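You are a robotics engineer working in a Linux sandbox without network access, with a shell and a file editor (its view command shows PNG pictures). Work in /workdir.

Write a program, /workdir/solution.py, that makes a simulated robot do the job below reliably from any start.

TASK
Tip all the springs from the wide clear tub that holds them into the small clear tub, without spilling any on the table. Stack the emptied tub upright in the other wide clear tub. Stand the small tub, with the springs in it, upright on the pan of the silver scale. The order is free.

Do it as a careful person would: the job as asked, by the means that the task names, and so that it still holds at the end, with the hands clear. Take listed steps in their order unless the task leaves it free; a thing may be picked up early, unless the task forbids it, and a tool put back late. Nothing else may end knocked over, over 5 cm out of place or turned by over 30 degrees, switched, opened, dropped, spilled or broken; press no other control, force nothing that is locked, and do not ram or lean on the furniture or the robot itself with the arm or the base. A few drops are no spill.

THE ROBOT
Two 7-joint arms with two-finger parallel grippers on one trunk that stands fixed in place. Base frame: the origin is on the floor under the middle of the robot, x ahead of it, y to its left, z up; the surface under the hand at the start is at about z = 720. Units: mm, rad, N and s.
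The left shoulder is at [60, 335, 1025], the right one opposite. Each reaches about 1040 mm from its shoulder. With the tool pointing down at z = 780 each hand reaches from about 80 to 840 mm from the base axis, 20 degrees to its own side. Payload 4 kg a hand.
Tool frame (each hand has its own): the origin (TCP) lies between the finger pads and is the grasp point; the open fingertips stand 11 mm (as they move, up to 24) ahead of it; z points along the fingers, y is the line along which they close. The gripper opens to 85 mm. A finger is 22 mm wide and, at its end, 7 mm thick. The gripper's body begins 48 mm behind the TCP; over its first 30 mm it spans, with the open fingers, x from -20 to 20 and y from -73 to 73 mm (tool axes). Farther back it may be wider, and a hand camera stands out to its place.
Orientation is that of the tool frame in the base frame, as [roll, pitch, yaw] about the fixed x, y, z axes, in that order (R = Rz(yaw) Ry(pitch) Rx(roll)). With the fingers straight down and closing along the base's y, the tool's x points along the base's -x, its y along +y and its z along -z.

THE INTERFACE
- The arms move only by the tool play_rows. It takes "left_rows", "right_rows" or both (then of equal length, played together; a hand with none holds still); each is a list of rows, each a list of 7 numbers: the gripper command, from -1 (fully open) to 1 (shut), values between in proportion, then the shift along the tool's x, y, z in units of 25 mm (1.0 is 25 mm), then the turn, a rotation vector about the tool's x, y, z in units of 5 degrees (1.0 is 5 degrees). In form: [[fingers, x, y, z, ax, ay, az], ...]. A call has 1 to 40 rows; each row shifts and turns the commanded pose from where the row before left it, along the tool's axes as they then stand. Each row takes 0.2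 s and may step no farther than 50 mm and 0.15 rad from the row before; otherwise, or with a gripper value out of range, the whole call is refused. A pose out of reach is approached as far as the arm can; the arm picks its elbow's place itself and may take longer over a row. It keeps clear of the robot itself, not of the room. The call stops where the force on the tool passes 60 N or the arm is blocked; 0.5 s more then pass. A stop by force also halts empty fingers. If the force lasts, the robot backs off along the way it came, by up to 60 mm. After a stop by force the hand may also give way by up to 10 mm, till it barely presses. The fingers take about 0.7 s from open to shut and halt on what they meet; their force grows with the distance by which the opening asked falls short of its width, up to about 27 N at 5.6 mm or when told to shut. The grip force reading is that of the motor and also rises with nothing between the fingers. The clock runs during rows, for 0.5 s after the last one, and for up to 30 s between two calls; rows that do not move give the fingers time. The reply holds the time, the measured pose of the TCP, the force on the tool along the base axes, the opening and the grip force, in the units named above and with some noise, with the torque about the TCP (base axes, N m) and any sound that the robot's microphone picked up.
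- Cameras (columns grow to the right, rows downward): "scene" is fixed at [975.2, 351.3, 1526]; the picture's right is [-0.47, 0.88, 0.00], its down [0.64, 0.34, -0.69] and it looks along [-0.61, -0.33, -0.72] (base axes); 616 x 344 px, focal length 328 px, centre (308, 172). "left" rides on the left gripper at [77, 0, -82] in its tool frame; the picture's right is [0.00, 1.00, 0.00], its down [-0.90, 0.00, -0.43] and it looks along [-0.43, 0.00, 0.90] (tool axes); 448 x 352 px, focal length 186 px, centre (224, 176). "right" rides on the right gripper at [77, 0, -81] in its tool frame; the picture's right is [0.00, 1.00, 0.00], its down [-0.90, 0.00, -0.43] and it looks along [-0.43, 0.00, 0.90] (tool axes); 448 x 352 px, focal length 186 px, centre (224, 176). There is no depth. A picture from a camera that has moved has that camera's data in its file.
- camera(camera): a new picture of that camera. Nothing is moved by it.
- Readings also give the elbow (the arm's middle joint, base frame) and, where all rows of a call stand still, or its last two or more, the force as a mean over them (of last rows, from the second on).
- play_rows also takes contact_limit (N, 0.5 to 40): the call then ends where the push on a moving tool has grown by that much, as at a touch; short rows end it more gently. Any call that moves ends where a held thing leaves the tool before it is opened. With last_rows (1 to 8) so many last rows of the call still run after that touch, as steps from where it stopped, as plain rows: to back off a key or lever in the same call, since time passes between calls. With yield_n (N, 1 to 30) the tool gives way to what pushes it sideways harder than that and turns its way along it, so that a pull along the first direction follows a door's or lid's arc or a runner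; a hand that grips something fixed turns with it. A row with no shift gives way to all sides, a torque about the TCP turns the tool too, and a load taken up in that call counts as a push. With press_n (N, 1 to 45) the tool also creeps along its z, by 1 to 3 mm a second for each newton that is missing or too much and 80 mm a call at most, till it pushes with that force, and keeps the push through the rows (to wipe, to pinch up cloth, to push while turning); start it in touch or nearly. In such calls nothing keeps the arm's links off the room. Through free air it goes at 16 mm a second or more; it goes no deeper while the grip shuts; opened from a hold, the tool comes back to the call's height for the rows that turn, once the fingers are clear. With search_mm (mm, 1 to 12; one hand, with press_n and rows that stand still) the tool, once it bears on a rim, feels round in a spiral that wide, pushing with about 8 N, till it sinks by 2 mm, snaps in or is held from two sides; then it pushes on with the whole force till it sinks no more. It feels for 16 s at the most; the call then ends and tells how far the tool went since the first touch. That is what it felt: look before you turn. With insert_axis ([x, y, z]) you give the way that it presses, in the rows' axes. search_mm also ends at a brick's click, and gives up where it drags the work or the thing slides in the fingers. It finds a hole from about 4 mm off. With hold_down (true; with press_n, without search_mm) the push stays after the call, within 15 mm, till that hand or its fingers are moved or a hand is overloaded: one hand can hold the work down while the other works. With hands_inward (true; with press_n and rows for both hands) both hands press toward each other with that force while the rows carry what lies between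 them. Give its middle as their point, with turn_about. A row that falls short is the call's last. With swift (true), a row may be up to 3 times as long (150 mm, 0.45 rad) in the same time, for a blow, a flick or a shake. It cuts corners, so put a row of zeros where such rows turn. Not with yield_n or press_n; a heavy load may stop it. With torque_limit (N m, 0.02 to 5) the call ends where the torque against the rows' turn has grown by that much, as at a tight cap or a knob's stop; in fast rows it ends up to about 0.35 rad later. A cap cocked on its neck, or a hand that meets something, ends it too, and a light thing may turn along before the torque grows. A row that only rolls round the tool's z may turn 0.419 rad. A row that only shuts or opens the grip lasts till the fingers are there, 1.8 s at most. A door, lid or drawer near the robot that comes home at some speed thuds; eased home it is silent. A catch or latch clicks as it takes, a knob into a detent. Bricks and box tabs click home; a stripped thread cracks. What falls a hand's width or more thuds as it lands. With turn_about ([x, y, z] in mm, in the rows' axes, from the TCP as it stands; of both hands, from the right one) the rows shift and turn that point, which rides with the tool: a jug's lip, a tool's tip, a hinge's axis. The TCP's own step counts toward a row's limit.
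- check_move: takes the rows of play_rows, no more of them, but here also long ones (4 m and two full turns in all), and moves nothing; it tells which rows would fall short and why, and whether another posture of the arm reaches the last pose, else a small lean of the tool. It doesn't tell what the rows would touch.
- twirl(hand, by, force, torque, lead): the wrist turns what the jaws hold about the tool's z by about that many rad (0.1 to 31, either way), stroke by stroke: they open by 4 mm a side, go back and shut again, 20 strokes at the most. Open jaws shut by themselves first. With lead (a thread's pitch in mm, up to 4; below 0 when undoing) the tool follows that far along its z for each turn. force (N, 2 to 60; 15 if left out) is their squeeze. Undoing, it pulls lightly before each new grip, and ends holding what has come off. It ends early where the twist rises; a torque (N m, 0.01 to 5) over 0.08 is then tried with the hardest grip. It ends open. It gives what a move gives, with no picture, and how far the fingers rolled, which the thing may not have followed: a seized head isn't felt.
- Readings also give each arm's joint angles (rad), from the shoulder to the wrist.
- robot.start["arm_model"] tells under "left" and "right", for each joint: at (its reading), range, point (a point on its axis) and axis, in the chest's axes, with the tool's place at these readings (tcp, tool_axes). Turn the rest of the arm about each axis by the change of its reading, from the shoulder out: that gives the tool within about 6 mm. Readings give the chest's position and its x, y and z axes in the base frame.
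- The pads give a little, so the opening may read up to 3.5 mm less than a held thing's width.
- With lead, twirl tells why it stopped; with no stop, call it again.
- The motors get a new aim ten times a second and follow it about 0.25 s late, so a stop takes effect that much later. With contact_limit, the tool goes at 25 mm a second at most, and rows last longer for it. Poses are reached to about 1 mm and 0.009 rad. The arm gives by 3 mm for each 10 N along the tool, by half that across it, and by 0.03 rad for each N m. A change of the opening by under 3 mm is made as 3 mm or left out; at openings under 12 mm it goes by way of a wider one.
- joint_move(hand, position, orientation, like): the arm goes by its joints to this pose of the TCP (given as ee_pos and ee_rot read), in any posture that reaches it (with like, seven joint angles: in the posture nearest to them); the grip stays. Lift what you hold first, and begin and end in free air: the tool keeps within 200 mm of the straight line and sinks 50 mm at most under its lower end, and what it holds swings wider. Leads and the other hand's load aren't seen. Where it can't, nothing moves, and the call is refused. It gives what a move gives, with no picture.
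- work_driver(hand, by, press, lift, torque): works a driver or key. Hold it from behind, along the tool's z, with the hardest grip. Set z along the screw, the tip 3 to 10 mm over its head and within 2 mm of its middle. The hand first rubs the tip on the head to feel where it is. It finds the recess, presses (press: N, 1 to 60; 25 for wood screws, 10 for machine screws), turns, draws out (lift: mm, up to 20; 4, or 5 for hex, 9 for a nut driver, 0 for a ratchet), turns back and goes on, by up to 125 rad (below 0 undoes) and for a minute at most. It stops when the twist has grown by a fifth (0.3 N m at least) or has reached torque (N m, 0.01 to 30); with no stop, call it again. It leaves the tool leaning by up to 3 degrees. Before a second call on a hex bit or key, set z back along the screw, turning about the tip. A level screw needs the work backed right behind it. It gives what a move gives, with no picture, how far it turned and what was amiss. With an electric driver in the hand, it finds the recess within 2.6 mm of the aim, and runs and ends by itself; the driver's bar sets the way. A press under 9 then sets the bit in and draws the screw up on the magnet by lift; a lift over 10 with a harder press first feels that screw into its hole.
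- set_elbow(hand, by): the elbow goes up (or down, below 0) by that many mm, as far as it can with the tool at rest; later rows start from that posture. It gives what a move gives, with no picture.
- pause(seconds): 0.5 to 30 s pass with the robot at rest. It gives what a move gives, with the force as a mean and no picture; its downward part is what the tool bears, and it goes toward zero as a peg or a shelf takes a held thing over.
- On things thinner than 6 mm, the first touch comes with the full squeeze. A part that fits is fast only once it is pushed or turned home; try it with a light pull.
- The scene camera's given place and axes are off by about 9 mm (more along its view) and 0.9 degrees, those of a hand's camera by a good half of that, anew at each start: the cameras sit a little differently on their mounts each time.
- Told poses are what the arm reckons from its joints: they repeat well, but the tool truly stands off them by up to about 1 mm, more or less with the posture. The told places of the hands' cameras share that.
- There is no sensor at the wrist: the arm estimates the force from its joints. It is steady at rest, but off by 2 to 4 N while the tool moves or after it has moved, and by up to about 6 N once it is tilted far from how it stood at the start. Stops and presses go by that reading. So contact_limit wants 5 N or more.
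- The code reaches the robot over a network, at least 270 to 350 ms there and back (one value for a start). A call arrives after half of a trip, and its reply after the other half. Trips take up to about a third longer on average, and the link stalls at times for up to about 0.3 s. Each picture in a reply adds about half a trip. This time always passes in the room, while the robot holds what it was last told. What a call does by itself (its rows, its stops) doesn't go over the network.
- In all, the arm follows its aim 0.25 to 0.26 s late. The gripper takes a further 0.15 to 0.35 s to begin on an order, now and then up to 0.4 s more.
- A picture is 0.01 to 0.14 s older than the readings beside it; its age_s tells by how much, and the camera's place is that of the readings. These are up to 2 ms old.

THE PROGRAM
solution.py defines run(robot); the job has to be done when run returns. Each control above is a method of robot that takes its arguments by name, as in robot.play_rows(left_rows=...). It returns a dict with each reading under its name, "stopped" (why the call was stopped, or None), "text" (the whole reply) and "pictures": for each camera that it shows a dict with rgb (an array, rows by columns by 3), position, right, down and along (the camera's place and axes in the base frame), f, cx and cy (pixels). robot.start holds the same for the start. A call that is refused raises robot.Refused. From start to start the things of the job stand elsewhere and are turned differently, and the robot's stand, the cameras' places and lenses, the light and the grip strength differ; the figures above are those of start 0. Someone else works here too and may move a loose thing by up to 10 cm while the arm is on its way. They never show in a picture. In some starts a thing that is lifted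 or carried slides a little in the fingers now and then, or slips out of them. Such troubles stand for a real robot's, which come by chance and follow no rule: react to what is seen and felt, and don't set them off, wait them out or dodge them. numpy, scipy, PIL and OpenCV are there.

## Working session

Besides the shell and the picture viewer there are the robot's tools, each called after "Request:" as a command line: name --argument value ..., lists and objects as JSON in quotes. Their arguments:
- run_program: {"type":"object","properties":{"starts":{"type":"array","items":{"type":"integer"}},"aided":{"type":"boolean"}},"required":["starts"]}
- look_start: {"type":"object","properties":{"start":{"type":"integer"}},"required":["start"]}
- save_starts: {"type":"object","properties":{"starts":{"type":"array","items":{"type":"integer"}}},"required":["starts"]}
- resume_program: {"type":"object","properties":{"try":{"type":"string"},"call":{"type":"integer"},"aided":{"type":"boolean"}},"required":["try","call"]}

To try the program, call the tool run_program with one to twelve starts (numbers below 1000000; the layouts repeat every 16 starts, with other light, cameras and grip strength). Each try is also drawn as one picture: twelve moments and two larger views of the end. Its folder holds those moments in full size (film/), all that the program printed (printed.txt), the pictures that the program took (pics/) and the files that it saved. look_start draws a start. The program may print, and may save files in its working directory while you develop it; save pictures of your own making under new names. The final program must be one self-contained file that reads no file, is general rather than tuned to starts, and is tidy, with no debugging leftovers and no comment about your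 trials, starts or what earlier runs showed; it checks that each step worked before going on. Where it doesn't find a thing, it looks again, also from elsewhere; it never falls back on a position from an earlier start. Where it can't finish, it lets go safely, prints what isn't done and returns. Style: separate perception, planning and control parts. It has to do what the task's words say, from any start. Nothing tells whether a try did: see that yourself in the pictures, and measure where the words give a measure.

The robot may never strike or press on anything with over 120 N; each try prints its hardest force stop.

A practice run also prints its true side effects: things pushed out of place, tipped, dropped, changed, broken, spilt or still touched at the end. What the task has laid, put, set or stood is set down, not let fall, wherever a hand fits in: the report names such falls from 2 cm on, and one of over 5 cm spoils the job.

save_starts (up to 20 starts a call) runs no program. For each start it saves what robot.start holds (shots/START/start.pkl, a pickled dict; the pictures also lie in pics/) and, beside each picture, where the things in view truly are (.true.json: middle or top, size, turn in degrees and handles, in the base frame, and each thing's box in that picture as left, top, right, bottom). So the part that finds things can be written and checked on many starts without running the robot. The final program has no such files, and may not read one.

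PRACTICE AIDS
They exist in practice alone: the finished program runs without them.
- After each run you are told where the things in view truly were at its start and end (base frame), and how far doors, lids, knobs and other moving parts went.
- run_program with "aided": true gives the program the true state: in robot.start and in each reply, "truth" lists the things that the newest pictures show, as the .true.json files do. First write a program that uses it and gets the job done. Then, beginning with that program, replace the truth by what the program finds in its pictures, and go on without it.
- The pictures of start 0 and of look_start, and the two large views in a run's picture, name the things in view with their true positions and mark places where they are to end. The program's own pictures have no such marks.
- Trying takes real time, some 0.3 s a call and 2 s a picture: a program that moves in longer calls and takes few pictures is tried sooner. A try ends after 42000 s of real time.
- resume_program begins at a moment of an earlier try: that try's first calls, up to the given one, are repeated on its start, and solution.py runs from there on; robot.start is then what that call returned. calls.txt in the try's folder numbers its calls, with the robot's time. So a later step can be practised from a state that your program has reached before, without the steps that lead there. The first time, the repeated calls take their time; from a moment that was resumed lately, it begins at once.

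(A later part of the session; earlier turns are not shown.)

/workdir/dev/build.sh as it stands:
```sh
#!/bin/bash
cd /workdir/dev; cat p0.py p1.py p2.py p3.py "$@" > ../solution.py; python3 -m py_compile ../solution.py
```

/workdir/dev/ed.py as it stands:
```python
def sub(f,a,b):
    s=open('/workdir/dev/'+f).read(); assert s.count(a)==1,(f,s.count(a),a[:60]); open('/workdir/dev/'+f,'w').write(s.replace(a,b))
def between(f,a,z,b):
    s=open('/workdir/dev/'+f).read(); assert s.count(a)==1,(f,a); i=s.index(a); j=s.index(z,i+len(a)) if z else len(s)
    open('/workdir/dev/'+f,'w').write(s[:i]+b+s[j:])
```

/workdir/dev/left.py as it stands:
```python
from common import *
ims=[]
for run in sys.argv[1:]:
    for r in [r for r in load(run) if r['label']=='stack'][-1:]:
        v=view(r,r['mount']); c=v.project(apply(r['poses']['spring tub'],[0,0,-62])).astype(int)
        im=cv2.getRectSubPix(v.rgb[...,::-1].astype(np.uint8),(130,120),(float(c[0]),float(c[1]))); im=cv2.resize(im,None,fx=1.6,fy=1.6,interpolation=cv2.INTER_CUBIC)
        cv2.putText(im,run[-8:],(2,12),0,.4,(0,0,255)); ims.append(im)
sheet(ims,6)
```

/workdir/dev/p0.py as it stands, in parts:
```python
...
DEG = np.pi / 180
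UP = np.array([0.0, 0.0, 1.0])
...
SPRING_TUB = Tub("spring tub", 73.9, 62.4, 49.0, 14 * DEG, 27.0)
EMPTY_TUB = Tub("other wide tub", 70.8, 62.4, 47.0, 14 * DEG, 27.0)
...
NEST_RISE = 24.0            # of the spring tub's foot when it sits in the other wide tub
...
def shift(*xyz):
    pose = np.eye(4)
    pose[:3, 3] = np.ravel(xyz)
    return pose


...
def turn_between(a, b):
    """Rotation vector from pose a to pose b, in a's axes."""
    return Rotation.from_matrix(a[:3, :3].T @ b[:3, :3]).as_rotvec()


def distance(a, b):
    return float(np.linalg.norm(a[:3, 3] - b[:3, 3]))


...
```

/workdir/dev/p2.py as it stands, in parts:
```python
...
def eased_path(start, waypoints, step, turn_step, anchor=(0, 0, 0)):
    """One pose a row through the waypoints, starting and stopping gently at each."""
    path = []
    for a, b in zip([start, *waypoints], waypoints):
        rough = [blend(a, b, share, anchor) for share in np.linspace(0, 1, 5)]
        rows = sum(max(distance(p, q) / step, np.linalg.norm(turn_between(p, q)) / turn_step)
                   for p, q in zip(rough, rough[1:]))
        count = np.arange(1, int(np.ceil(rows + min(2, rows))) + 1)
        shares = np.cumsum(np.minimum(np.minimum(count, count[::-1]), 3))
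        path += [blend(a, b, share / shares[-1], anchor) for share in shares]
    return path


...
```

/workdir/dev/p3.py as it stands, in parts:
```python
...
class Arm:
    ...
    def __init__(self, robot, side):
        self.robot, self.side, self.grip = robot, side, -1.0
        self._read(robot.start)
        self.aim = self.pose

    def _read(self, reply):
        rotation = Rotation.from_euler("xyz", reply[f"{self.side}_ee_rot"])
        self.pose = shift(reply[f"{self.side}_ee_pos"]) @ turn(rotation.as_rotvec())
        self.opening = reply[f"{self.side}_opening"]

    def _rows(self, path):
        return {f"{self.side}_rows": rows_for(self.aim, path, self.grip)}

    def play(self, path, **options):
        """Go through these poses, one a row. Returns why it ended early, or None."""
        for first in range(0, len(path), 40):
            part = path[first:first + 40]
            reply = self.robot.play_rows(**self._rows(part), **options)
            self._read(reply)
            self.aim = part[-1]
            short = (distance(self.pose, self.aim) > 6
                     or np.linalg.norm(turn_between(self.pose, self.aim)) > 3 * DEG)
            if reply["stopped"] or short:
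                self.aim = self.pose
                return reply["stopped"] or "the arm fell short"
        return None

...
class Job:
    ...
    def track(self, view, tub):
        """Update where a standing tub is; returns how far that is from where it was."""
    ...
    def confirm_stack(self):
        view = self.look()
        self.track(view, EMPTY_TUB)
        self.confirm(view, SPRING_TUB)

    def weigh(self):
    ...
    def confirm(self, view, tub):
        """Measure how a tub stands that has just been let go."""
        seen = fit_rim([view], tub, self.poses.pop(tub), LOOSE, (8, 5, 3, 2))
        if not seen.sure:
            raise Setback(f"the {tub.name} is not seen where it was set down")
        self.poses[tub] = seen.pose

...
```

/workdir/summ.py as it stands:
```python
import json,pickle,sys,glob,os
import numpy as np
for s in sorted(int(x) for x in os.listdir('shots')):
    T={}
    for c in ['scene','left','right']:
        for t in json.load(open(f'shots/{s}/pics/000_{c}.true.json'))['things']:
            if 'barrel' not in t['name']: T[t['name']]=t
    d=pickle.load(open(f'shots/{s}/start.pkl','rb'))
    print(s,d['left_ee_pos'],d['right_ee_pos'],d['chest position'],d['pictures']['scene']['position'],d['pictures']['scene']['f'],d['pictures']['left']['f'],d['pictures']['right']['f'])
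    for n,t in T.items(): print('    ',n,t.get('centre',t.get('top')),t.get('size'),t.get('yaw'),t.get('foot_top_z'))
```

```bash
cd /workdir/dev; cat > b.py <<'E'
from ed import *
import re
sub('p3.py','''        self._read(robot.start)
        self.aim = self.pose
''','''        self._read(robot.start)
''')
sub('p3.py','''        self._read(reply)
        self.aim = self.pose

''','''        self._read(reply)

''')
between('p3.py','            part = path[first:first + 40]','        return None','''            part = path[first:first + 40]
            tolerance = 6 + 0.02 * distance(self.pose, part[-1])
            reply = self.robot.play_rows(**self._rows(part), **options)
            self._read(reply)
            if reply["stopped"]:
                return reply["stopped"]
            if distance(self.pose, part[-1]) > tolerance or angle_between(self.pose, part[-1]) > 3 * DEG:
                return "the arm fell short"
''')
s=open('p3.py').read(); s=s.replace('.aim','.pose'); open('p3.py','w').write(s)
sub('p0.py','def distance(a, b):','''def angle_between(a, b):
    return float(np.linalg.norm(turn_between(a, b)))


def distance(a, b):''')
sub('p2.py','np.linalg.norm(turn_between(p, q))','angle_between(p, q)')
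sub('p3.py','''        self.track(view, EMPTY_TUB)
        self.confirm(view, SPRING_TUB)''','''        self.track(view, EMPTY_TUB)
        self.poses[SPRING_TUB] = shift(NEST_RISE * UP) @ self.poses[EMPTY_TUB]
        self.confirm(view, SPRING_TUB)''')
sub('p3.py','LOOSE, (8, 5, 3, 2))','LOOSE, (8, 5, 3, 3, 2))')
E
python3 b.py; ./build.sh rec.py
```

```text
(no output)
```

Request:
run_program --starts '[40,41,42,43,44,45,46,47,48,49,50,55]' --aided true

```text
start 40: the program ran to its end; ended at 190 s after 93 calls; force stops 0; side effects: none; picture: runs/014_start40/film.png
truly, at the start (base frame, mm): clear spring tub middle [375.0, 130.0, 751.0], turned -81.0 degrees; small packing tub middle [480.0, -188.0, 748.0], turned 180.0 degrees; empty clear tub middle [663.0, -225.0, 751.0], turned 88.0 degrees; small scale pan top [790.0, -48.0, 738.0], turned 180.0 degrees; cord lock barrel middle [501.0, 97.0, 725.0], turned 165.0 degrees; cord lock barrel middle [544.0, 139.0, 725.0], turned -124.0 degrees; cord lock barrel middle [563.0, 154.0, 725.0], turned -46.0 degrees; cord lock barrel middle [602.0, 226.0, 750.0], turned 127.0 degrees; cord lock barrel middle [583.0, 153.0, 725.0], turned 14.0 degrees; cord lock barrel middle [532.0, 226.0, 725.0], turned 17.0 degrees; cord lock barrel middle [574.0, 225.0, 735.0], turned 101.0 degrees; cord lock barrel middle [565.0, 193.0, 725.0], turned -26.0 degrees; cord lock barrel middle [575.0, 186.0, 725.0], turned -37.0 degrees; cord lock barrel middle [595.0, 187.0, 731.0], turned 115.0 degrees; cord lock barrel middle [390.0, -30.0, 725.0], turned 180.0 degrees; cord lock barrel middle [565.0, 216.0, 725.0], turned 51.0 degrees
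truly, at the end (base frame, mm): clear spring tub middle [664.0, -225.0, 778.0], turned -125.0 degrees; small packing tub middle [791.0, -48.0, 766.0], turned -178.0 degrees; empty clear tub middle [664.0, -225.0, 751.0], turned 88.0 degrees; small scale pan top [790.0, -48.0, 738.0], turned 180.0 degrees; small scale middle [790.0, -30.0, 729.0], turned 180.0 degrees; small scale tare button middle [735.0, 56.0, 739.0], slid to -0.0 (shut 0.0, open 2.0); cord lock plunger middle [644.0, -65.0, 723.0], turned 155.0 degrees; cord lock plunger middle [644.0, -16.0, 723.0], turned -133.0 degrees; cord lock plunger middle [603.0, -25.0, 723.0], turned -8.0 degrees; cord lock plunger middle [598.0, -63.0, 723.0], turned -136.0 degrees; cord lock plunger middle [601.0, 11.0, 723.0], turned -67.0 degrees; cord lock plunger middle [588.0, -8.0, 723.0], turned 8.0 degrees; cord lock plunger middle [569.0, 10.0, 723.0], turned -127.0 degrees; cord lock plunger middle [553.0, -50.0, 723.0], turned 111.0 degrees; cord lock barrel middle [648.0, 197.0, 734.0], turned -65.0 degrees; cord lock barrel middle [583.0, 153.0, 725.0], turned 14.0 degrees
truly, parts that move: small scale tare button slides from 0 (shut) to 2 (open) mm: -0 at the start, -0 to -0 on the way, -0 at the end; cord lock button slides from 0 (shut) to 5 (open) mm: -0 at the start, -0 to -0 on the way, -0 at the end
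Done.

start 41: the program ran to its end; ended at 188 s after 93 calls; force stops 0; side effects: none; picture: runs/014_start41/film.png
truly, at the start (base frame, mm): clear spring tub middle [321.0, 83.0, 751.0], turned -79.0 degrees; small packing tub middle [430.0, -188.0, 748.0], turned 180.0 degrees; empty clear tub middle [636.0, -248.0, 751.0], turned 164.0 degrees; small scale pan top [740.0, -48.0, 738.0], turned 180.0 degrees; finished cord lock middle [388.0, -335.0, 729.0], turned 108.0 degrees; finished cord lock middle [388.0, -375.0, 729.0], turned 77.0 degrees; finished cord lock middle [345.0, -335.0, 729.0], turned 62.0 degrees; green parts tray middle [345.0, -355.0, 737.0], turned -178.0 degrees; finished cord lock middle [345.0, -375.0, 729.0], turned 107.0 degrees; finished cord lock middle [301.0, -335.0, 729.0], turned -113.0 degrees; finished cord lock middle [510.0, -425.0, 725.0], turned -70.0 degrees; finished cord lock middle [301.0, -375.0, 729.0], turned -107.0 degrees; finished cord lock middle [565.0, -400.0, 725.0], turned 25.0 degrees; cord lock barrel middle [451.0, 97.0, 725.0], turned 165.0 degrees; cord lock barrel middle [494.0, 139.0, 725.0], turned -124.0 degrees; red parts tray middle [340.0, -490.0, 737.0], turned 177.0 degrees
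truly, at the end (base frame, mm): clear spring tub middle [638.0, -249.0, 775.0], turned -128.0 degrees; small packing tub middle [737.0, -48.0, 766.0], turned -178.0 degrees; empty clear tub middle [637.0, -248.0, 751.0], turned 165.0 degrees; small scale pan top [740.0, -48.0, 738.0], turned 180.0 degrees; small scale middle [740.0, -30.0, 729.0], turned 180.0 degrees; small scale tare button middle [685.0, 56.0, 739.0], slid to -0.0 (shut 0.0, open 2.0); cord lock plunger middle [594.0, -65.0, 723.0], turned 155.0 degrees; cord lock plunger middle [594.0, -16.0, 723.0], turned -133.0 degrees; cord lock plunger middle [553.0, -25.0, 723.0], turned -8.0 degrees; cord lock plunger middle [548.0, -63.0, 723.0], turned -136.0 degrees; cord lock plunger middle [551.0, 11.0, 723.0], turned -67.0 degrees; cord lock plunger middle [538.0, -8.0, 723.0], turned 8.0 degrees; cord lock plunger middle [503.0, -50.0, 723.0], turned 111.0 degrees; cord lock plunger middle [519.0, 10.0, 723.0], turned -127.0 degrees; cord lock barrel middle [649.0, 188.0, 735.0], turned 15.0 degrees; cord lock barrel middle [633.0, 186.0, 725.0], turned -163.0 degrees
truly, parts that move: small scale tare button slides from 0 (shut) to 2 (open) mm: -0 at the start, -0 to -0 on the way, -0 at the end; cord lock button slides from 0 (shut) to 5 (open) mm: -0 at the start, -0 to -0 on the way, -0 at the end
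Done.

start 42: the program ran to its end; ended at 189 s after 93 calls; force stops 0; side effects: none; picture: runs/014_start42/film.png
truly, at the start (base frame, mm): clear spring tub middle [272.0, 189.0, 751.0], turned 4.0 degrees; small packing tub middle [380.0, -138.0, 748.0], turned 180.0 degrees; empty clear tub middle [577.0, -224.0, 751.0], turned -67.0 degrees; small scale pan top [690.0, 2.0, 738.0], turned 180.0 degrees; cord lock plunger middle [429.0, 136.0, 723.0], turned -40.0 degrees; cord lock plunger middle [501.0, 61.0, 723.0], turned -67.0 degrees; cord lock barrel middle [401.0, 147.0, 725.0], turned 165.0 degrees; cord lock plunger middle [429.0, 156.0, 723.0], turned 98.0 degrees; cord lock plunger middle [459.0, 162.0, 724.0], turned 152.0 degrees; finished cord lock middle [515.0, -350.0, 725.0], turned 25.0 degrees; cord lock plunger middle [430.0, 176.0, 723.0], turned -19.0 degrees; cord lock plunger middle [416.0, 174.0, 723.0], turned 16.0 degrees; cord lock barrel middle [444.0, 189.0, 725.0], turned -124.0 degrees; cord lock plunger middle [453.0, 0.0, 723.0], turned 111.0 degrees; finished cord lock middle [460.0, -375.0, 725.0], turned -70.0 degrees; cord lock barrel middle [463.0, 204.0, 725.0], turned -46.0 degrees
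truly, at the end (base frame, mm): clear spring tub middle [580.0, -224.0, 775.0], turned -44.0 degrees; small packing tub middle [688.0, 1.0, 766.0], turned 177.0 degrees; empty clear tub middle [580.0, -224.0, 751.0], turned -67.0 degrees; small scale pan top [690.0, 2.0, 738.0], turned 180.0 degrees; small scale middle [690.0, 20.0, 729.0], turned 180.0 degrees; cord lock plunger middle [544.0, -15.0, 723.0], turned 155.0 degrees; small scale tare button middle [635.0, 106.0, 739.0], slid to -0.0 (shut 0.0, open 2.0); cord lock plunger middle [544.0, 34.0, 723.0], turned -133.0 degrees; cord lock plunger middle [498.0, -13.0, 723.0], turned -136.0 degrees; cord lock plunger middle [503.0, 25.0, 723.0], turned -8.0 degrees; cord lock plunger middle [501.0, 61.0, 723.0], turned -67.0 degrees; cord lock plunger middle [488.0, 42.0, 723.0], turned 8.0 degrees; cord lock plunger middle [453.0, 0.0, 723.0], turned 111.0 degrees; cord lock plunger middle [469.0, 60.0, 723.0], turned -127.0 degrees; cord lock barrel middle [599.0, 238.0, 735.0], turned 15.0 degrees; cord lock barrel middle [583.0, 236.0, 725.0], turned -163.0 degrees
truly, parts that move: small scale tare button slides from 0 (shut) to 2 (open) mm: -0 at the start, -0 to -0 on the way, -0 at the end; cord lock button slides from 0 (shut) to 5 (open) mm: -0 at the start, -0 to -0 on the way, -0 at the end
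Done.

start 43: the program ran to its end; ended at 189 s after 93 calls; force stops 0; side effects: none; picture: runs/014_start43/film.png
truly, at the start (base frame, mm): clear spring tub middle [334.0, 229.0, 751.0], turned -179.0 degrees; small packing tub middle [430.0, -137.0, 748.0], turned -180.0 degrees; empty clear tub middle [679.0, -220.0, 751.0], turned -91.0 degrees; small scale pan top [740.0, 2.0, 738.0], turned 180.0 degrees; cord lock barrel middle [451.0, 147.0, 725.0], turned 165.0 degrees; cord lock barrel middle [494.0, 189.0, 725.0], turned -123.0 degrees; cord lock barrel middle [340.0, 20.0, 725.0], turned -180.0 degrees; cord lock barrel middle [513.0, 204.0, 725.0], turned -46.0 degrees; finished cord lock middle [388.0, -285.0, 729.0], turned 108.0 degrees; cord lock barrel middle [413.0, -48.0, 725.0], turned -85.0 degrees; cord lock barrel middle [533.0, 203.0, 725.0], turned 14.0 degrees; finished cord lock middle [345.0, -285.0, 729.0], turned 62.0 degrees; green parts tray middle [345.0, -305.0, 737.0], turned -178.0 degrees; cord lock barrel middle [380.0, -56.0, 725.0], turned -5.0 degrees; finished cord lock middle [388.0, -325.0, 729.0], turned 77.0 degrees; cord lock barrel middle [339.0, -26.0, 725.0], turned 93.0 degrees
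truly, at the end (base frame, mm): clear spring tub middle [678.0, -221.0, 775.0], turned 132.0 degrees; small packing tub middle [739.0, 0.0, 766.0], turned 179.0 degrees; empty clear tub middle [678.0, -221.0, 751.0], turned -94.0 degrees; small scale pan top [740.0, 2.0, 738.0], turned 180.0 degrees; small scale middle [740.0, 20.0, 729.0], turned 180.0 degrees; cord lock plunger middle [594.0, -15.0, 723.0], turned 155.0 degrees; small scale tare button middle [685.0, 106.0, 739.0], slid to -0.0 (shut 0.0, open 2.0); cord lock plunger middle [594.0, 34.0, 723.0], turned -132.0 degrees; cord lock plunger middle [548.0, -13.0, 723.0], turned -136.0 degrees; cord lock plunger middle [553.0, 26.0, 723.0], turned -8.0 degrees; cord lock plunger middle [551.0, 61.0, 723.0], turned -67.0 degrees; cord lock plunger middle [538.0, 42.0, 723.0], turned 8.0 degrees; cord lock plunger middle [503.0, 0.0, 723.0], turned 111.0 degrees; cord lock plunger middle [519.0, 60.0, 723.0], turned -127.0 degrees; cord lock barrel middle [649.0, 238.0, 735.0], turned 15.0 degrees; cord lock barrel middle [640.0, 256.0, 735.0], turned 144.0 degrees
truly, parts that move: small scale tare button slides from 0 (shut) to 2 (open) mm: -0 at the start, -0 to -0 on the way, -0 at the end; cord lock button slides from 0 (shut) to 5 (open) mm: -0 at the start, -0 to -0 on the way, -0 at the end
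Done.

start 44: the program ran to its end; ended at 193 s after 93 calls; force stops 0; side effects: none; picture: runs/014_start44/film.png
truly, at the start (base frame, mm): clear spring tub middle [300.0, 230.0, 751.0], turned -96.0 degrees; small packing tub middle [430.0, -87.0, 748.0], turned -180.0 degrees; empty clear tub middle [618.0, -169.0, 751.0], turned 171.0 degrees; small scale pan top [740.0, 52.0, 738.0], turned 180.0 degrees; finished cord lock middle [388.0, -235.0, 729.0], turned 108.0 degrees; finished cord lock middle [345.0, -235.0, 729.0], turned 62.0 degrees; finished cord lock middle [388.0, -275.0, 729.0], turned 77.0 degrees; green parts tray middle [345.0, -255.0, 737.0], turned -178.0 degrees; finished cord lock middle [345.0, -275.0, 729.0], turned 107.0 degrees; finished cord lock middle [302.0, -235.0, 729.0], turned -113.0 degrees; finished cord lock middle [302.0, -275.0, 729.0], turned -107.0 degrees; finished cord lock middle [510.0, -325.0, 725.0], turned -70.0 degrees; cord lock barrel middle [451.0, 197.0, 725.0], turned 165.0 degrees; cord lock barrel middle [380.0, -6.0, 725.0], turned -5.0 degrees; cord lock barrel middle [413.0, 2.0, 725.0], turned -85.0 degrees; cord lock barrel middle [347.0, -10.0, 725.0], turned -145.0 degrees
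truly, at the end (base frame, mm): clear spring tub middle [618.0, -167.0, 775.0], turned -144.0 degrees; small packing tub middle [738.0, 52.0, 766.0], turned 176.0 degrees; empty clear tub middle [618.0, -168.0, 751.0], turned 171.0 degrees; small scale pan top [740.0, 52.0, 738.0], turned 180.0 degrees; small scale middle [740.0, 70.0, 729.0], turned 180.0 degrees; cord lock plunger middle [594.0, 35.0, 723.0], turned 155.0 degrees; small scale tare button middle [685.0, 156.0, 739.0], slid to -0.0 (shut 0.0, open 2.0); cord lock plunger middle [594.0, 84.0, 723.0], turned -132.0 degrees; cord lock plunger middle [548.0, 37.0, 723.0], turned -136.0 degrees; cord lock plunger middle [553.0, 76.0, 723.0], turned -8.0 degrees; cord lock plunger middle [551.0, 111.0, 723.0], turned -67.0 degrees; cord lock plunger middle [538.0, 92.0, 723.0], turned 8.0 degrees; cord lock plunger middle [503.0, 50.0, 723.0], turned 111.0 degrees; cord lock plunger middle [519.0, 110.0, 723.0], turned -127.0 degrees; cord lock barrel middle [413.0, 2.0, 725.0], turned -85.0 degrees; cord lock barrel middle [533.0, 253.0, 725.0], turned 14.0 degrees
truly, parts that move: small scale tare button slides from 0 (shut) to 2 (open) mm: -0 at the start, -0 to -0 on the way, -0 at the end; cord lock button slides from 0 (shut) to 5 (open) mm: -0 at the start, -0 to -0 on the way, -0 at the end
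Done.

start 45: the program ran to its end; ended at 189 s after 93 calls; force stops 0; side effects: none; picture: runs/014_start45/film.png
truly, at the start (base frame, mm): clear spring tub middle [255.0, 147.0, 751.0], turned -18.0 degrees; small packing tub middle [380.0, -188.0, 748.0], turned 180.0 degrees; empty clear tub middle [551.0, -266.0, 751.0], turned 1.0 degrees; small scale pan top [690.0, -48.0, 738.0], turned 180.0 degrees; small scale tare button middle [635.0, 56.0, 739.0], slid to -0.0 (shut 0.0, open 2.0); cord lock barrel middle [521.0, 229.0, 752.0], turned -160.0 degrees; cord lock barrel middle [541.0, 220.0, 748.0], turned -30.0 degrees; cord lock barrel middle [548.0, 197.0, 734.0], turned -65.0 degrees; cord lock barrel middle [502.0, 226.0, 750.0], turned 127.0 degrees; cord lock plunger middle [469.0, 10.0, 723.0], turned -127.0 degrees; cord lock barrel middle [483.0, 153.0, 725.0], turned 14.0 degrees; cord lock barrel middle [514.0, 204.0, 737.0], turned -25.0 degrees; cord lock barrel middle [560.0, 212.0, 740.0], turned -162.0 degrees; cord lock barrel middle [599.0, 188.0, 735.0], turned 15.0 degrees; cord lock barrel middle [495.0, 187.0, 731.0], turned 115.0 degrees; cord lock barrel middle [584.0, 222.0, 743.0], turned -4.0 degrees
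truly, at the end (base frame, mm): clear spring tub middle [551.0, -266.0, 775.0], turned -87.0 degrees; small packing tub middle [691.0, -49.0, 766.0], turned 179.0 degrees; empty clear tub middle [551.0, -266.0, 751.0], turned 3.0 degrees; small scale pan top [690.0, -48.0, 738.0], turned 180.0 degrees; small scale middle [690.0, -30.0, 729.0], turned 180.0 degrees; small scale tare button middle [635.0, 56.0, 739.0], slid to -0.0 (shut 0.0, open 2.0); cord lock plunger middle [544.0, -65.0, 723.0], turned 155.0 degrees; cord lock plunger middle [544.0, -16.0, 723.0], turned -133.0 degrees; cord lock plunger middle [498.0, -63.0, 723.0], turned -136.0 degrees; cord lock plunger middle [503.0, -25.0, 723.0], turned -8.0 degrees; cord lock plunger middle [501.0, 11.0, 723.0], turned -67.0 degrees; cord lock plunger middle [488.0, -8.0, 723.0], turned 8.0 degrees; cord lock plunger middle [453.0, -50.0, 723.0], turned 111.0 degrees; cord lock plunger middle [469.0, 10.0, 723.0], turned -127.0 degrees; cord lock barrel middle [599.0, 188.0, 735.0], turned 15.0 degrees; cord lock plunger middle [429.0, 86.0, 723.0], turned -40.0 degrees
truly, parts that move: small scale tare button slides from 0 (shut) to 2 (open) mm: -0 at the start, -0 to -0 on the way, -0 at the end; cord lock button slides from 0 (shut) to 5 (open) mm: -0 at the start, -0 to -0 on the way, -0 at the end
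Done.

start 46: the program ran to its end; ended at 184 s after 93 calls; force stops 0; side effects: none; picture: runs/014_start46/film.png
truly, at the start (base frame, mm): clear spring tub middle [320.0, 218.0, 751.0], turned -28.0 degrees; small packing tub middle [430.0, -138.0, 748.0], turned 180.0 degrees; empty clear tub middle [654.0, -200.0, 751.0], turned -157.0 degrees; small scale pan top [740.0, 2.0, 738.0], turned 180.0 degrees; cord lock barrel middle [451.0, 147.0, 725.0], turned 165.0 degrees; cord lock barrel middle [494.0, 189.0, 725.0], turned -124.0 degrees; cord lock barrel middle [513.0, 204.0, 725.0], turned -46.0 degrees; cord lock barrel middle [533.0, 203.0, 725.0], turned 14.0 degrees; cord lock barrel middle [552.0, 276.0, 750.0], turned 127.0 degrees; cord lock barrel middle [545.0, 237.0, 731.0], turned 115.0 degrees; cord lock barrel middle [515.0, 243.0, 725.0], turned -26.0 degrees; cord lock barrel middle [525.0, 236.0, 725.0], turned -37.0 degrees; cord lock barrel middle [524.0, 275.0, 735.0], turned 101.0 degrees; cord lock barrel middle [571.0, 279.0, 752.0], turned -160.0 degrees; cord lock barrel middle [564.0, 254.0, 737.0], turned -25.0 degrees; cord lock barrel middle [482.0, 276.0, 725.0], turned 17.0 degrees
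truly, at the end (base frame, mm): clear spring tub middle [656.0, -200.0, 775.0], turned -67.0 degrees; small packing tub middle [739.0, 2.0, 766.0], turned -179.0 degrees; empty clear tub middle [655.0, -200.0, 751.0], turned -158.0 degrees; small scale pan top [740.0, 2.0, 738.0], turned 180.0 degrees; small scale middle [740.0, 20.0, 729.0], turned 180.0 degrees; small scale tare button middle [685.0, 106.0, 739.0], slid to -0.0 (shut 0.0, open 2.0); cord lock plunger middle [594.0, -15.0, 723.0], turned 155.0 degrees; cord lock plunger middle [594.0, 34.0, 723.0], turned -133.0 degrees; cord lock plunger middle [553.0, 25.0, 723.0], turned -8.0 degrees; cord lock plunger middle [548.0, -13.0, 723.0], turned -136.0 degrees; cord lock plunger middle [551.0, 61.0, 723.0], turned -67.0 degrees; cord lock plunger middle [538.0, 42.0, 723.0], turned 8.0 degrees; cord lock plunger middle [503.0, 0.0, 723.0], turned 111.0 degrees; cord lock plunger middle [519.0, 60.0, 723.0], turned -127.0 degrees; cord lock barrel middle [649.0, 238.0, 735.0], turned 15.0 degrees; cord lock barrel middle [633.0, 236.0, 725.0], turned -163.0 degrees
truly, parts that move: small scale tare button slides from 0 (shut) to 2 (open) mm: -0 at the start, -0 to -0 on the way, -0 at the end; cord lock button slides from 0 (shut) to 5 (open) mm: -0 at the start, -0 to -0 on the way, -0 at the end
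Done.

start 47: the program ran to its end; ended at 195 s after 93 calls; force stops 0; side effects: none; picture: runs/014_start47/film.png
truly, at the start (base frame, mm): clear spring tub middle [322.0, 160.0, 751.0], turned -84.0 degrees; small packing tub middle [430.0, -138.0, 748.0], turned 180.0 degrees; empty clear tub middle [568.0, -141.0, 751.0], turned 93.0 degrees; small scale pan top [740.0, 2.0, 738.0], turned 180.0 degrees; cord lock barrel middle [451.0, 147.0, 725.0], turned 165.0 degrees; cord lock barrel middle [494.0, 189.0, 725.0], turned -124.0 degrees; cord lock barrel middle [513.0, 204.0, 725.0], turned -46.0 degrees; cord lock barrel middle [533.0, 203.0, 725.0], turned 14.0 degrees; cord lock barrel middle [552.0, 276.0, 750.0], turned 127.0 degrees; cord lock barrel middle [545.0, 237.0, 731.0], turned 115.0 degrees; cord lock barrel middle [571.0, 279.0, 752.0], turned -160.0 degrees; cord lock barrel middle [515.0, 243.0, 725.0], turned -26.0 degrees; cord lock barrel middle [525.0, 236.0, 725.0], turned -37.0 degrees; cord lock barrel middle [524.0, 275.0, 735.0], turned 101.0 degrees; cord lock barrel middle [564.0, 254.0, 737.0], turned -25.0 degrees; cord lock barrel middle [550.0, 269.0, 735.0], turned 124.0 degrees
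truly, at the end (base frame, mm): clear spring tub middle [569.0, -141.0, 775.0], turned -88.0 degrees; small packing tub middle [738.0, 2.0, 766.0], turned 179.0 degrees; empty clear tub middle [569.0, -140.0, 751.0], turned 92.0 degrees; small scale pan top [740.0, 2.0, 738.0], turned 180.0 degrees; small scale middle [740.0, 20.0, 729.0], turned 180.0 degrees; cord lock plunger middle [594.0, -15.0, 723.0], turned 155.0 degrees; small scale tare button middle [685.0, 106.0, 739.0], slid to -0.0 (shut 0.0, open 2.0); cord lock plunger middle [594.0, 34.0, 723.0], turned -133.0 degrees; cord lock plunger middle [548.0, -13.0, 723.0], turned -136.0 degrees; cord lock plunger middle [553.0, 25.0, 723.0], turned -8.0 degrees; cord lock plunger middle [551.0, 61.0, 723.0], turned -67.0 degrees; cord lock plunger middle [538.0, 42.0, 723.0], turned 8.0 degrees; cord lock plunger middle [503.0, 0.0, 723.0], turned 111.0 degrees; cord lock plunger middle [519.0, 60.0, 723.0], turned -127.0 degrees; cord lock barrel middle [533.0, 203.0, 725.0], turned 14.0 degrees; cord lock barrel middle [413.0, -48.0, 725.0], turned -85.0 degrees
truly, parts that move: small scale tare button slides from 0 (shut) to 2 (open) mm: -0 at the start, -0 to -0 on the way, -0 at the end; cord lock button slides from 0 (shut) to 5 (open) mm: -0 at the start, -0 to -0 on the way, -0 at the end
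Done.

start 48: the program ran to its end; ended at 187 s after 93 calls; force stops 0; side effects: none; picture: runs/014_start48/film.png
truly, at the start (base frame, mm): clear spring tub middle [258.0, 248.0, 751.0], turned 78.0 degrees; small packing tub middle [380.0, -88.0, 748.0], turned 180.0 degrees; empty clear tub middle [580.0, -167.0, 751.0], turned -41.0 degrees; small scale pan top [690.0, 52.0, 738.0], turned 180.0 degrees; finished cord lock middle [515.0, -300.0, 725.0], turned 25.0 degrees; finished cord lock middle [460.0, -325.0, 725.0], turned -70.0 degrees; finished cord lock middle [572.0, -335.0, 725.0], turned 70.0 degrees; finished cord lock middle [610.0, -305.0, 725.0], turned -20.0 degrees; finished cord lock middle [338.0, -235.0, 729.0], turned 108.0 degrees; finished cord lock middle [338.0, -275.0, 729.0], turned 77.0 degrees; cord lock button middle [305.0, -241.0, 729.0], slid to -0.0 (shut 0.0, open 5.0); cord lock button middle [306.0, -272.0, 729.0], slid to -0.0 (shut 0.0, open 5.0); green parts tray middle [295.0, -255.0, 737.0], turned -178.0 degrees; finished cord lock middle [295.0, -235.0, 729.0], turned 62.0 degrees; cord lock barrel middle [401.0, 197.0, 725.0], turned 165.0 degrees; cord lock plunger middle [429.0, 186.0, 723.0], turned -40.0 degrees
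truly, at the end (base frame, mm): clear spring tub middle [582.0, -168.0, 775.0], turned 25.0 degrees; small packing tub middle [687.0, 51.0, 766.0], turned 174.0 degrees; empty clear tub middle [582.0, -168.0, 751.0], turned -43.0 degrees; small scale pan top [690.0, 52.0, 738.0], turned 180.0 degrees; small scale middle [690.0, 70.0, 729.0], turned 180.0 degrees; cord lock plunger middle [544.0, 35.0, 723.0], turned 155.0 degrees; small scale tare button middle [635.0, 156.0, 739.0], slid to -0.0 (shut 0.0, open 2.0); cord lock plunger middle [544.0, 84.0, 723.0], turned -133.0 degrees; cord lock plunger middle [498.0, 37.0, 723.0], turned -136.0 degrees; cord lock plunger middle [503.0, 75.0, 723.0], turned -8.0 degrees; cord lock plunger middle [501.0, 111.0, 723.0], turned -67.0 degrees; cord lock plunger middle [488.0, 92.0, 723.0], turned 8.0 degrees; cord lock plunger middle [453.0, 50.0, 723.0], turned 111.0 degrees; cord lock plunger middle [469.0, 110.0, 723.0], turned -127.0 degrees; cord lock barrel middle [599.0, 288.0, 735.0], turned 15.0 degrees; cord lock barrel middle [583.0, 286.0, 725.0], turned -163.0 degrees
truly, parts that move: cord lock button slides from 0 (shut) to 5 (open) mm: -0 at the start, -0 to -0 on the way, -0 at the end; small scale tare button slides from 0 (shut) to 2 (open) mm: -0 at the start, -0 to -0 on the way, -0 at the end
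Done.

start 49: the program ran to its end; ended at 190 s after 93 calls; force stops 0; side effects: none; picture: runs/014_start49/film.png
truly, at the start (base frame, mm): clear spring tub middle [320.0, 210.0, 751.0], turned -179.0 degrees; small packing tub middle [430.0, -88.0, 748.0], turned 180.0 degrees; empty clear tub middle [636.0, -139.0, 751.0], turned -172.0 degrees; small scale pan top [740.0, 52.0, 738.0], turned 180.0 degrees; finished cord lock middle [388.0, -235.0, 729.0], turned 108.0 degrees; finished cord lock middle [345.0, -235.0, 729.0], turned 62.0 degrees; finished cord lock middle [388.0, -275.0, 729.0], turned 77.0 degrees; green parts tray middle [345.0, -255.0, 737.0], turned -178.0 degrees; finished cord lock middle [345.0, -275.0, 729.0], turned 107.0 degrees; finished cord lock middle [301.0, -235.0, 729.0], turned -113.0 degrees; finished cord lock middle [301.0, -275.0, 729.0], turned -107.0 degrees; cord lock barrel middle [451.0, 197.0, 725.0], turned 165.0 degrees; finished cord lock middle [510.0, -325.0, 725.0], turned -70.0 degrees; cord lock barrel middle [494.0, 239.0, 725.0], turned -124.0 degrees; cord lock barrel middle [513.0, 254.0, 725.0], turned -46.0 degrees; finished cord lock middle [565.0, -300.0, 725.0], turned 25.0 degrees
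truly, at the end (base frame, mm): clear spring tub middle [637.0, -139.0, 776.0], turned 140.0 degrees; small packing tub middle [739.0, 52.0, 766.0], turned 173.0 degrees; empty clear tub middle [637.0, -139.0, 751.0], turned -173.0 degrees; small scale pan top [740.0, 52.0, 738.0], turned 180.0 degrees; small scale middle [740.0, 70.0, 729.0], turned 180.0 degrees; cord lock plunger middle [594.0, 35.0, 723.0], turned 155.0 degrees; small scale tare button middle [685.0, 156.0, 739.0], slid to -0.0 (shut 0.0, open 2.0); cord lock plunger middle [594.0, 84.0, 723.0], turned -133.0 degrees; cord lock plunger middle [548.0, 37.0, 723.0], turned -136.0 degrees; cord lock plunger middle [553.0, 75.0, 723.0], turned -8.0 degrees; cord lock plunger middle [551.0, 111.0, 723.0], turned -67.0 degrees; cord lock plunger middle [538.0, 92.0, 723.0], turned 8.0 degrees; cord lock plunger middle [503.0, 50.0, 723.0], turned 111.0 degrees; cord lock plunger middle [519.0, 110.0, 723.0], turned -127.0 degrees; cord lock barrel middle [649.0, 288.0, 735.0], turned 15.0 degrees; cord lock barrel middle [640.0, 305.0, 735.0], turned 144.0 degrees
truly, parts that move: small scale tare button slides from 0 (shut) to 2 (open) mm: -0 at the start, -0 to -0 on the way, -0 at the end; cord lock button slides from 0 (shut) to 5 (open) mm: -0 at the start, -0 to -0 on the way, -0 at the end
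Done.

start 50: the program ran to its end; ended at 186 s after 93 calls; force stops 0; side effects: none; picture: runs/014_start50/film.png
truly, at the start (base frame, mm): clear spring tub middle [343.0, 214.0, 751.0], turned 180.0 degrees; small packing tub middle [430.0, -88.0, 748.0], turned 180.0 degrees; empty clear tub middle [627.0, -170.0, 751.0], turned -95.0 degrees; small scale pan top [740.0, 52.0, 738.0], turned 180.0 degrees; cord lock barrel middle [451.0, 197.0, 725.0], turned 165.0 degrees; cord lock plunger middle [479.0, 205.0, 723.0], turned 98.0 degrees; cord lock plunger middle [466.0, 224.0, 723.0], turned 16.0 degrees; finished cord lock middle [510.0, -325.0, 725.0], turned -70.0 degrees; finished cord lock middle [388.0, -275.0, 729.0], turned 77.0 degrees; finished cord lock middle [388.0, -235.0, 729.0], turned 108.0 degrees; cord lock plunger middle [509.0, 212.0, 724.0], turned 152.0 degrees; cord lock barrel middle [494.0, 239.0, 725.0], turned -124.0 degrees; finished cord lock middle [565.0, -300.0, 725.0], turned 25.0 degrees; green parts tray middle [345.0, -255.0, 737.0], turned -178.0 degrees; cord lock barrel middle [513.0, 254.0, 725.0], turned -46.0 degrees; cord lock barrel middle [340.0, 70.0, 725.0], turned 180.0 degrees
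truly, at the end (base frame, mm): clear spring tub middle [627.0, -169.0, 775.0], turned 132.0 degrees; small packing tub middle [736.0, 49.0, 766.0], turned 176.0 degrees; empty clear tub middle [627.0, -169.0, 751.0], turned -93.0 degrees; small scale pan top [740.0, 52.0, 738.0], turned 180.0 degrees; small scale middle [740.0, 70.0, 729.0], turned 180.0 degrees; cord lock plunger middle [594.0, 35.0, 723.0], turned 155.0 degrees; small scale tare button middle [685.0, 156.0, 739.0], slid to -0.0 (shut 0.0, open 2.0); cord lock plunger middle [594.0, 84.0, 723.0], turned -133.0 degrees; cord lock plunger middle [548.0, 37.0, 723.0], turned -136.0 degrees; cord lock plunger middle [553.0, 75.0, 723.0], turned -8.0 degrees; cord lock plunger middle [551.0, 111.0, 723.0], turned -67.0 degrees; cord lock plunger middle [538.0, 92.0, 723.0], turned 8.0 degrees; cord lock plunger middle [503.0, 50.0, 723.0], turned 111.0 degrees; cord lock plunger middle [519.0, 110.0, 723.0], turned -127.0 degrees; cord lock barrel middle [649.0, 288.0, 735.0], turned 15.0 degrees; cord lock barrel middle [633.0, 286.0, 725.0], turned -163.0 degrees
truly, parts that move: small scale tare button slides from 0 (shut) to 2 (open) mm: -0 at the start, -0 to -0 on the way, -0 at the end; cord lock button slides from 0 (shut) to 5 (open) mm: -0 at the start, -0 to -0 on the way, -0 at the end
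Done.

start 55: the program ran to its end; ended at 197 s after 93 calls; force stops 0; side effects: none; picture: runs/014_start55/film.png
truly, at the start (base frame, mm): clear spring tub middle [299.0, 191.0, 751.0], turned 4.0 degrees; small packing tub middle [430.0, -138.0, 748.0], turned 180.0 degrees; empty clear tub middle [566.0, -133.0, 751.0], turned -2.0 degrees; small scale pan top [740.0, 2.0, 738.0], turned 180.0 degrees; cord lock barrel middle [451.0, 147.0, 725.0], turned 165.0 degrees; cord lock barrel middle [494.0, 189.0, 725.0], turned -124.0 degrees; cord lock barrel middle [513.0, 204.0, 725.0], turned -46.0 degrees; finished cord lock middle [388.0, -285.0, 729.0], turned 108.0 degrees; cord lock barrel middle [533.0, 203.0, 725.0], turned 14.0 degrees; cord lock barrel middle [340.0, 20.0, 725.0], turned 180.0 degrees; finished cord lock middle [345.0, -285.0, 729.0], turned 62.0 degrees; cord lock barrel middle [413.0, -48.0, 725.0], turned -85.0 degrees; green parts tray middle [345.0, -305.0, 737.0], turned -178.0 degrees; cord lock barrel middle [545.0, 237.0, 731.0], turned 115.0 degrees; cord lock barrel middle [525.0, 236.0, 725.0], turned -37.0 degrees; finished cord lock middle [388.0, -325.0, 729.0], turned 77.0 degrees
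truly, at the end (base frame, mm): clear spring tub middle [565.0, -134.0, 775.0], turned -3.0 degrees; small packing tub middle [739.0, 1.0, 766.0], turned 176.0 degrees; empty clear tub middle [566.0, -134.0, 751.0], turned -3.0 degrees; small scale pan top [740.0, 2.0, 738.0], turned 180.0 degrees; small scale middle [740.0, 20.0, 729.0], turned 180.0 degrees; cord lock plunger middle [594.0, -15.0, 723.0], turned 155.0 degrees; small scale tare button middle [685.0, 106.0, 739.0], slid to -0.0 (shut 0.0, open 2.0); cord lock plunger middle [594.0, 34.0, 723.0], turned -133.0 degrees; cord lock plunger middle [548.0, -13.0, 723.0], turned -136.0 degrees; cord lock plunger middle [553.0, 25.0, 723.0], turned -8.0 degrees; cord lock plunger middle [551.0, 61.0, 723.0], turned -67.0 degrees; cord lock plunger middle [538.0, 42.0, 723.0], turned 8.0 degrees; cord lock plunger middle [503.0, 0.0, 723.0], turned 111.0 degrees; cord lock plunger middle [519.0, 60.0, 723.0], turned -127.0 degrees; cord lock barrel middle [649.0, 238.0, 735.0], turned 15.0 degrees; cord lock barrel middle [633.0, 236.0, 725.0], turned -163.0 degrees
truly, parts that move: small scale tare button slides from 0 (shut) to 2 (open) mm: -0 at the start, -0 to -0 on the way, -0 at the end; cord lock button slides from 0 (shut) to 5 (open) mm: -0 at the start, -0 to -0 on the way, -0 at the end
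Done.
```

```bash
cd /workdir/dev; python3 summ.py ../runs/014* | cut -c1-300; python3 left.py ../runs/014*
```

```text
014_start40; nudge small 0 other 1; spr depth 22 swing 3; sma depth 22 swing 1; pours 17; end z 778 tilt 0; stops stack.set_down; unreach 0; Done.
014_start41; nudge small 0 other 1; spr depth 26 swing 4; sma depth 21 swing 0; pours 17; end z 775 tilt 2; stops stack.set_down; unreach 0; Done.
014_start42; nudge small 0 other 3; spr depth 25 swing 4; sma depth 22 swing 1; pours 17; end z 775 tilt 1; stops stack.set_down; unreach 0; Done.
014_start43; nudge small 0 other 1; spr depth 24 swing 3; sma depth 22 swing 1; pours 17; end z 775 tilt 1; stops ; unreach 0; Done.
014_start44; nudge small 0 other 1; spr depth 25 swing 3; sma depth 22 swing 1; pours 17; end z 775 tilt 1; stops ; unreach 0; Done.
014_start45; nudge small 0 other 0; spr depth 24 swing 5; sma depth 22 swing 1; pours 17; end z 775 tilt 0; stops stack.set_down; unreach 0; Done.
014_start46; nudge small 0 other 1; spr depth 27 swing 3; sma depth 20 swing 3; pours 17; end z 775 tilt 1; stops stack.set_down; unreach 0; Done.
014_start47; nudge small 0 other 1; spr depth 20 swing 3; sma depth 21 swing 2; pours 17; end z 775 tilt 1; stops stack.set_down; unreach 0; Done.
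014_start48; nudge small 0 other 2; spr depth 25 swing 3; sma depth 20 swing 1; pours 17; end z 775 tilt 0; stops stack.set_down; unreach 0; Done.
014_start49; nudge small 0 other 1; spr depth 25 swing 4; sma depth 22 swing 1; pours 17; end z 776 tilt 1; stops ; unreach 0; Done.
014_start50; nudge small 0 other 1; spr depth 24 swing 3; sma depth 22 swing 1; pours 17; end z 775 tilt 0; stops ; unreach 0; Done.
014_start55; nudge small 0 other 1; spr depth 22 swing 4; sma depth 16 swing 2; pours 17; end z 775 tilt 1; stops stack.set_down; unreach 0; Done.
```

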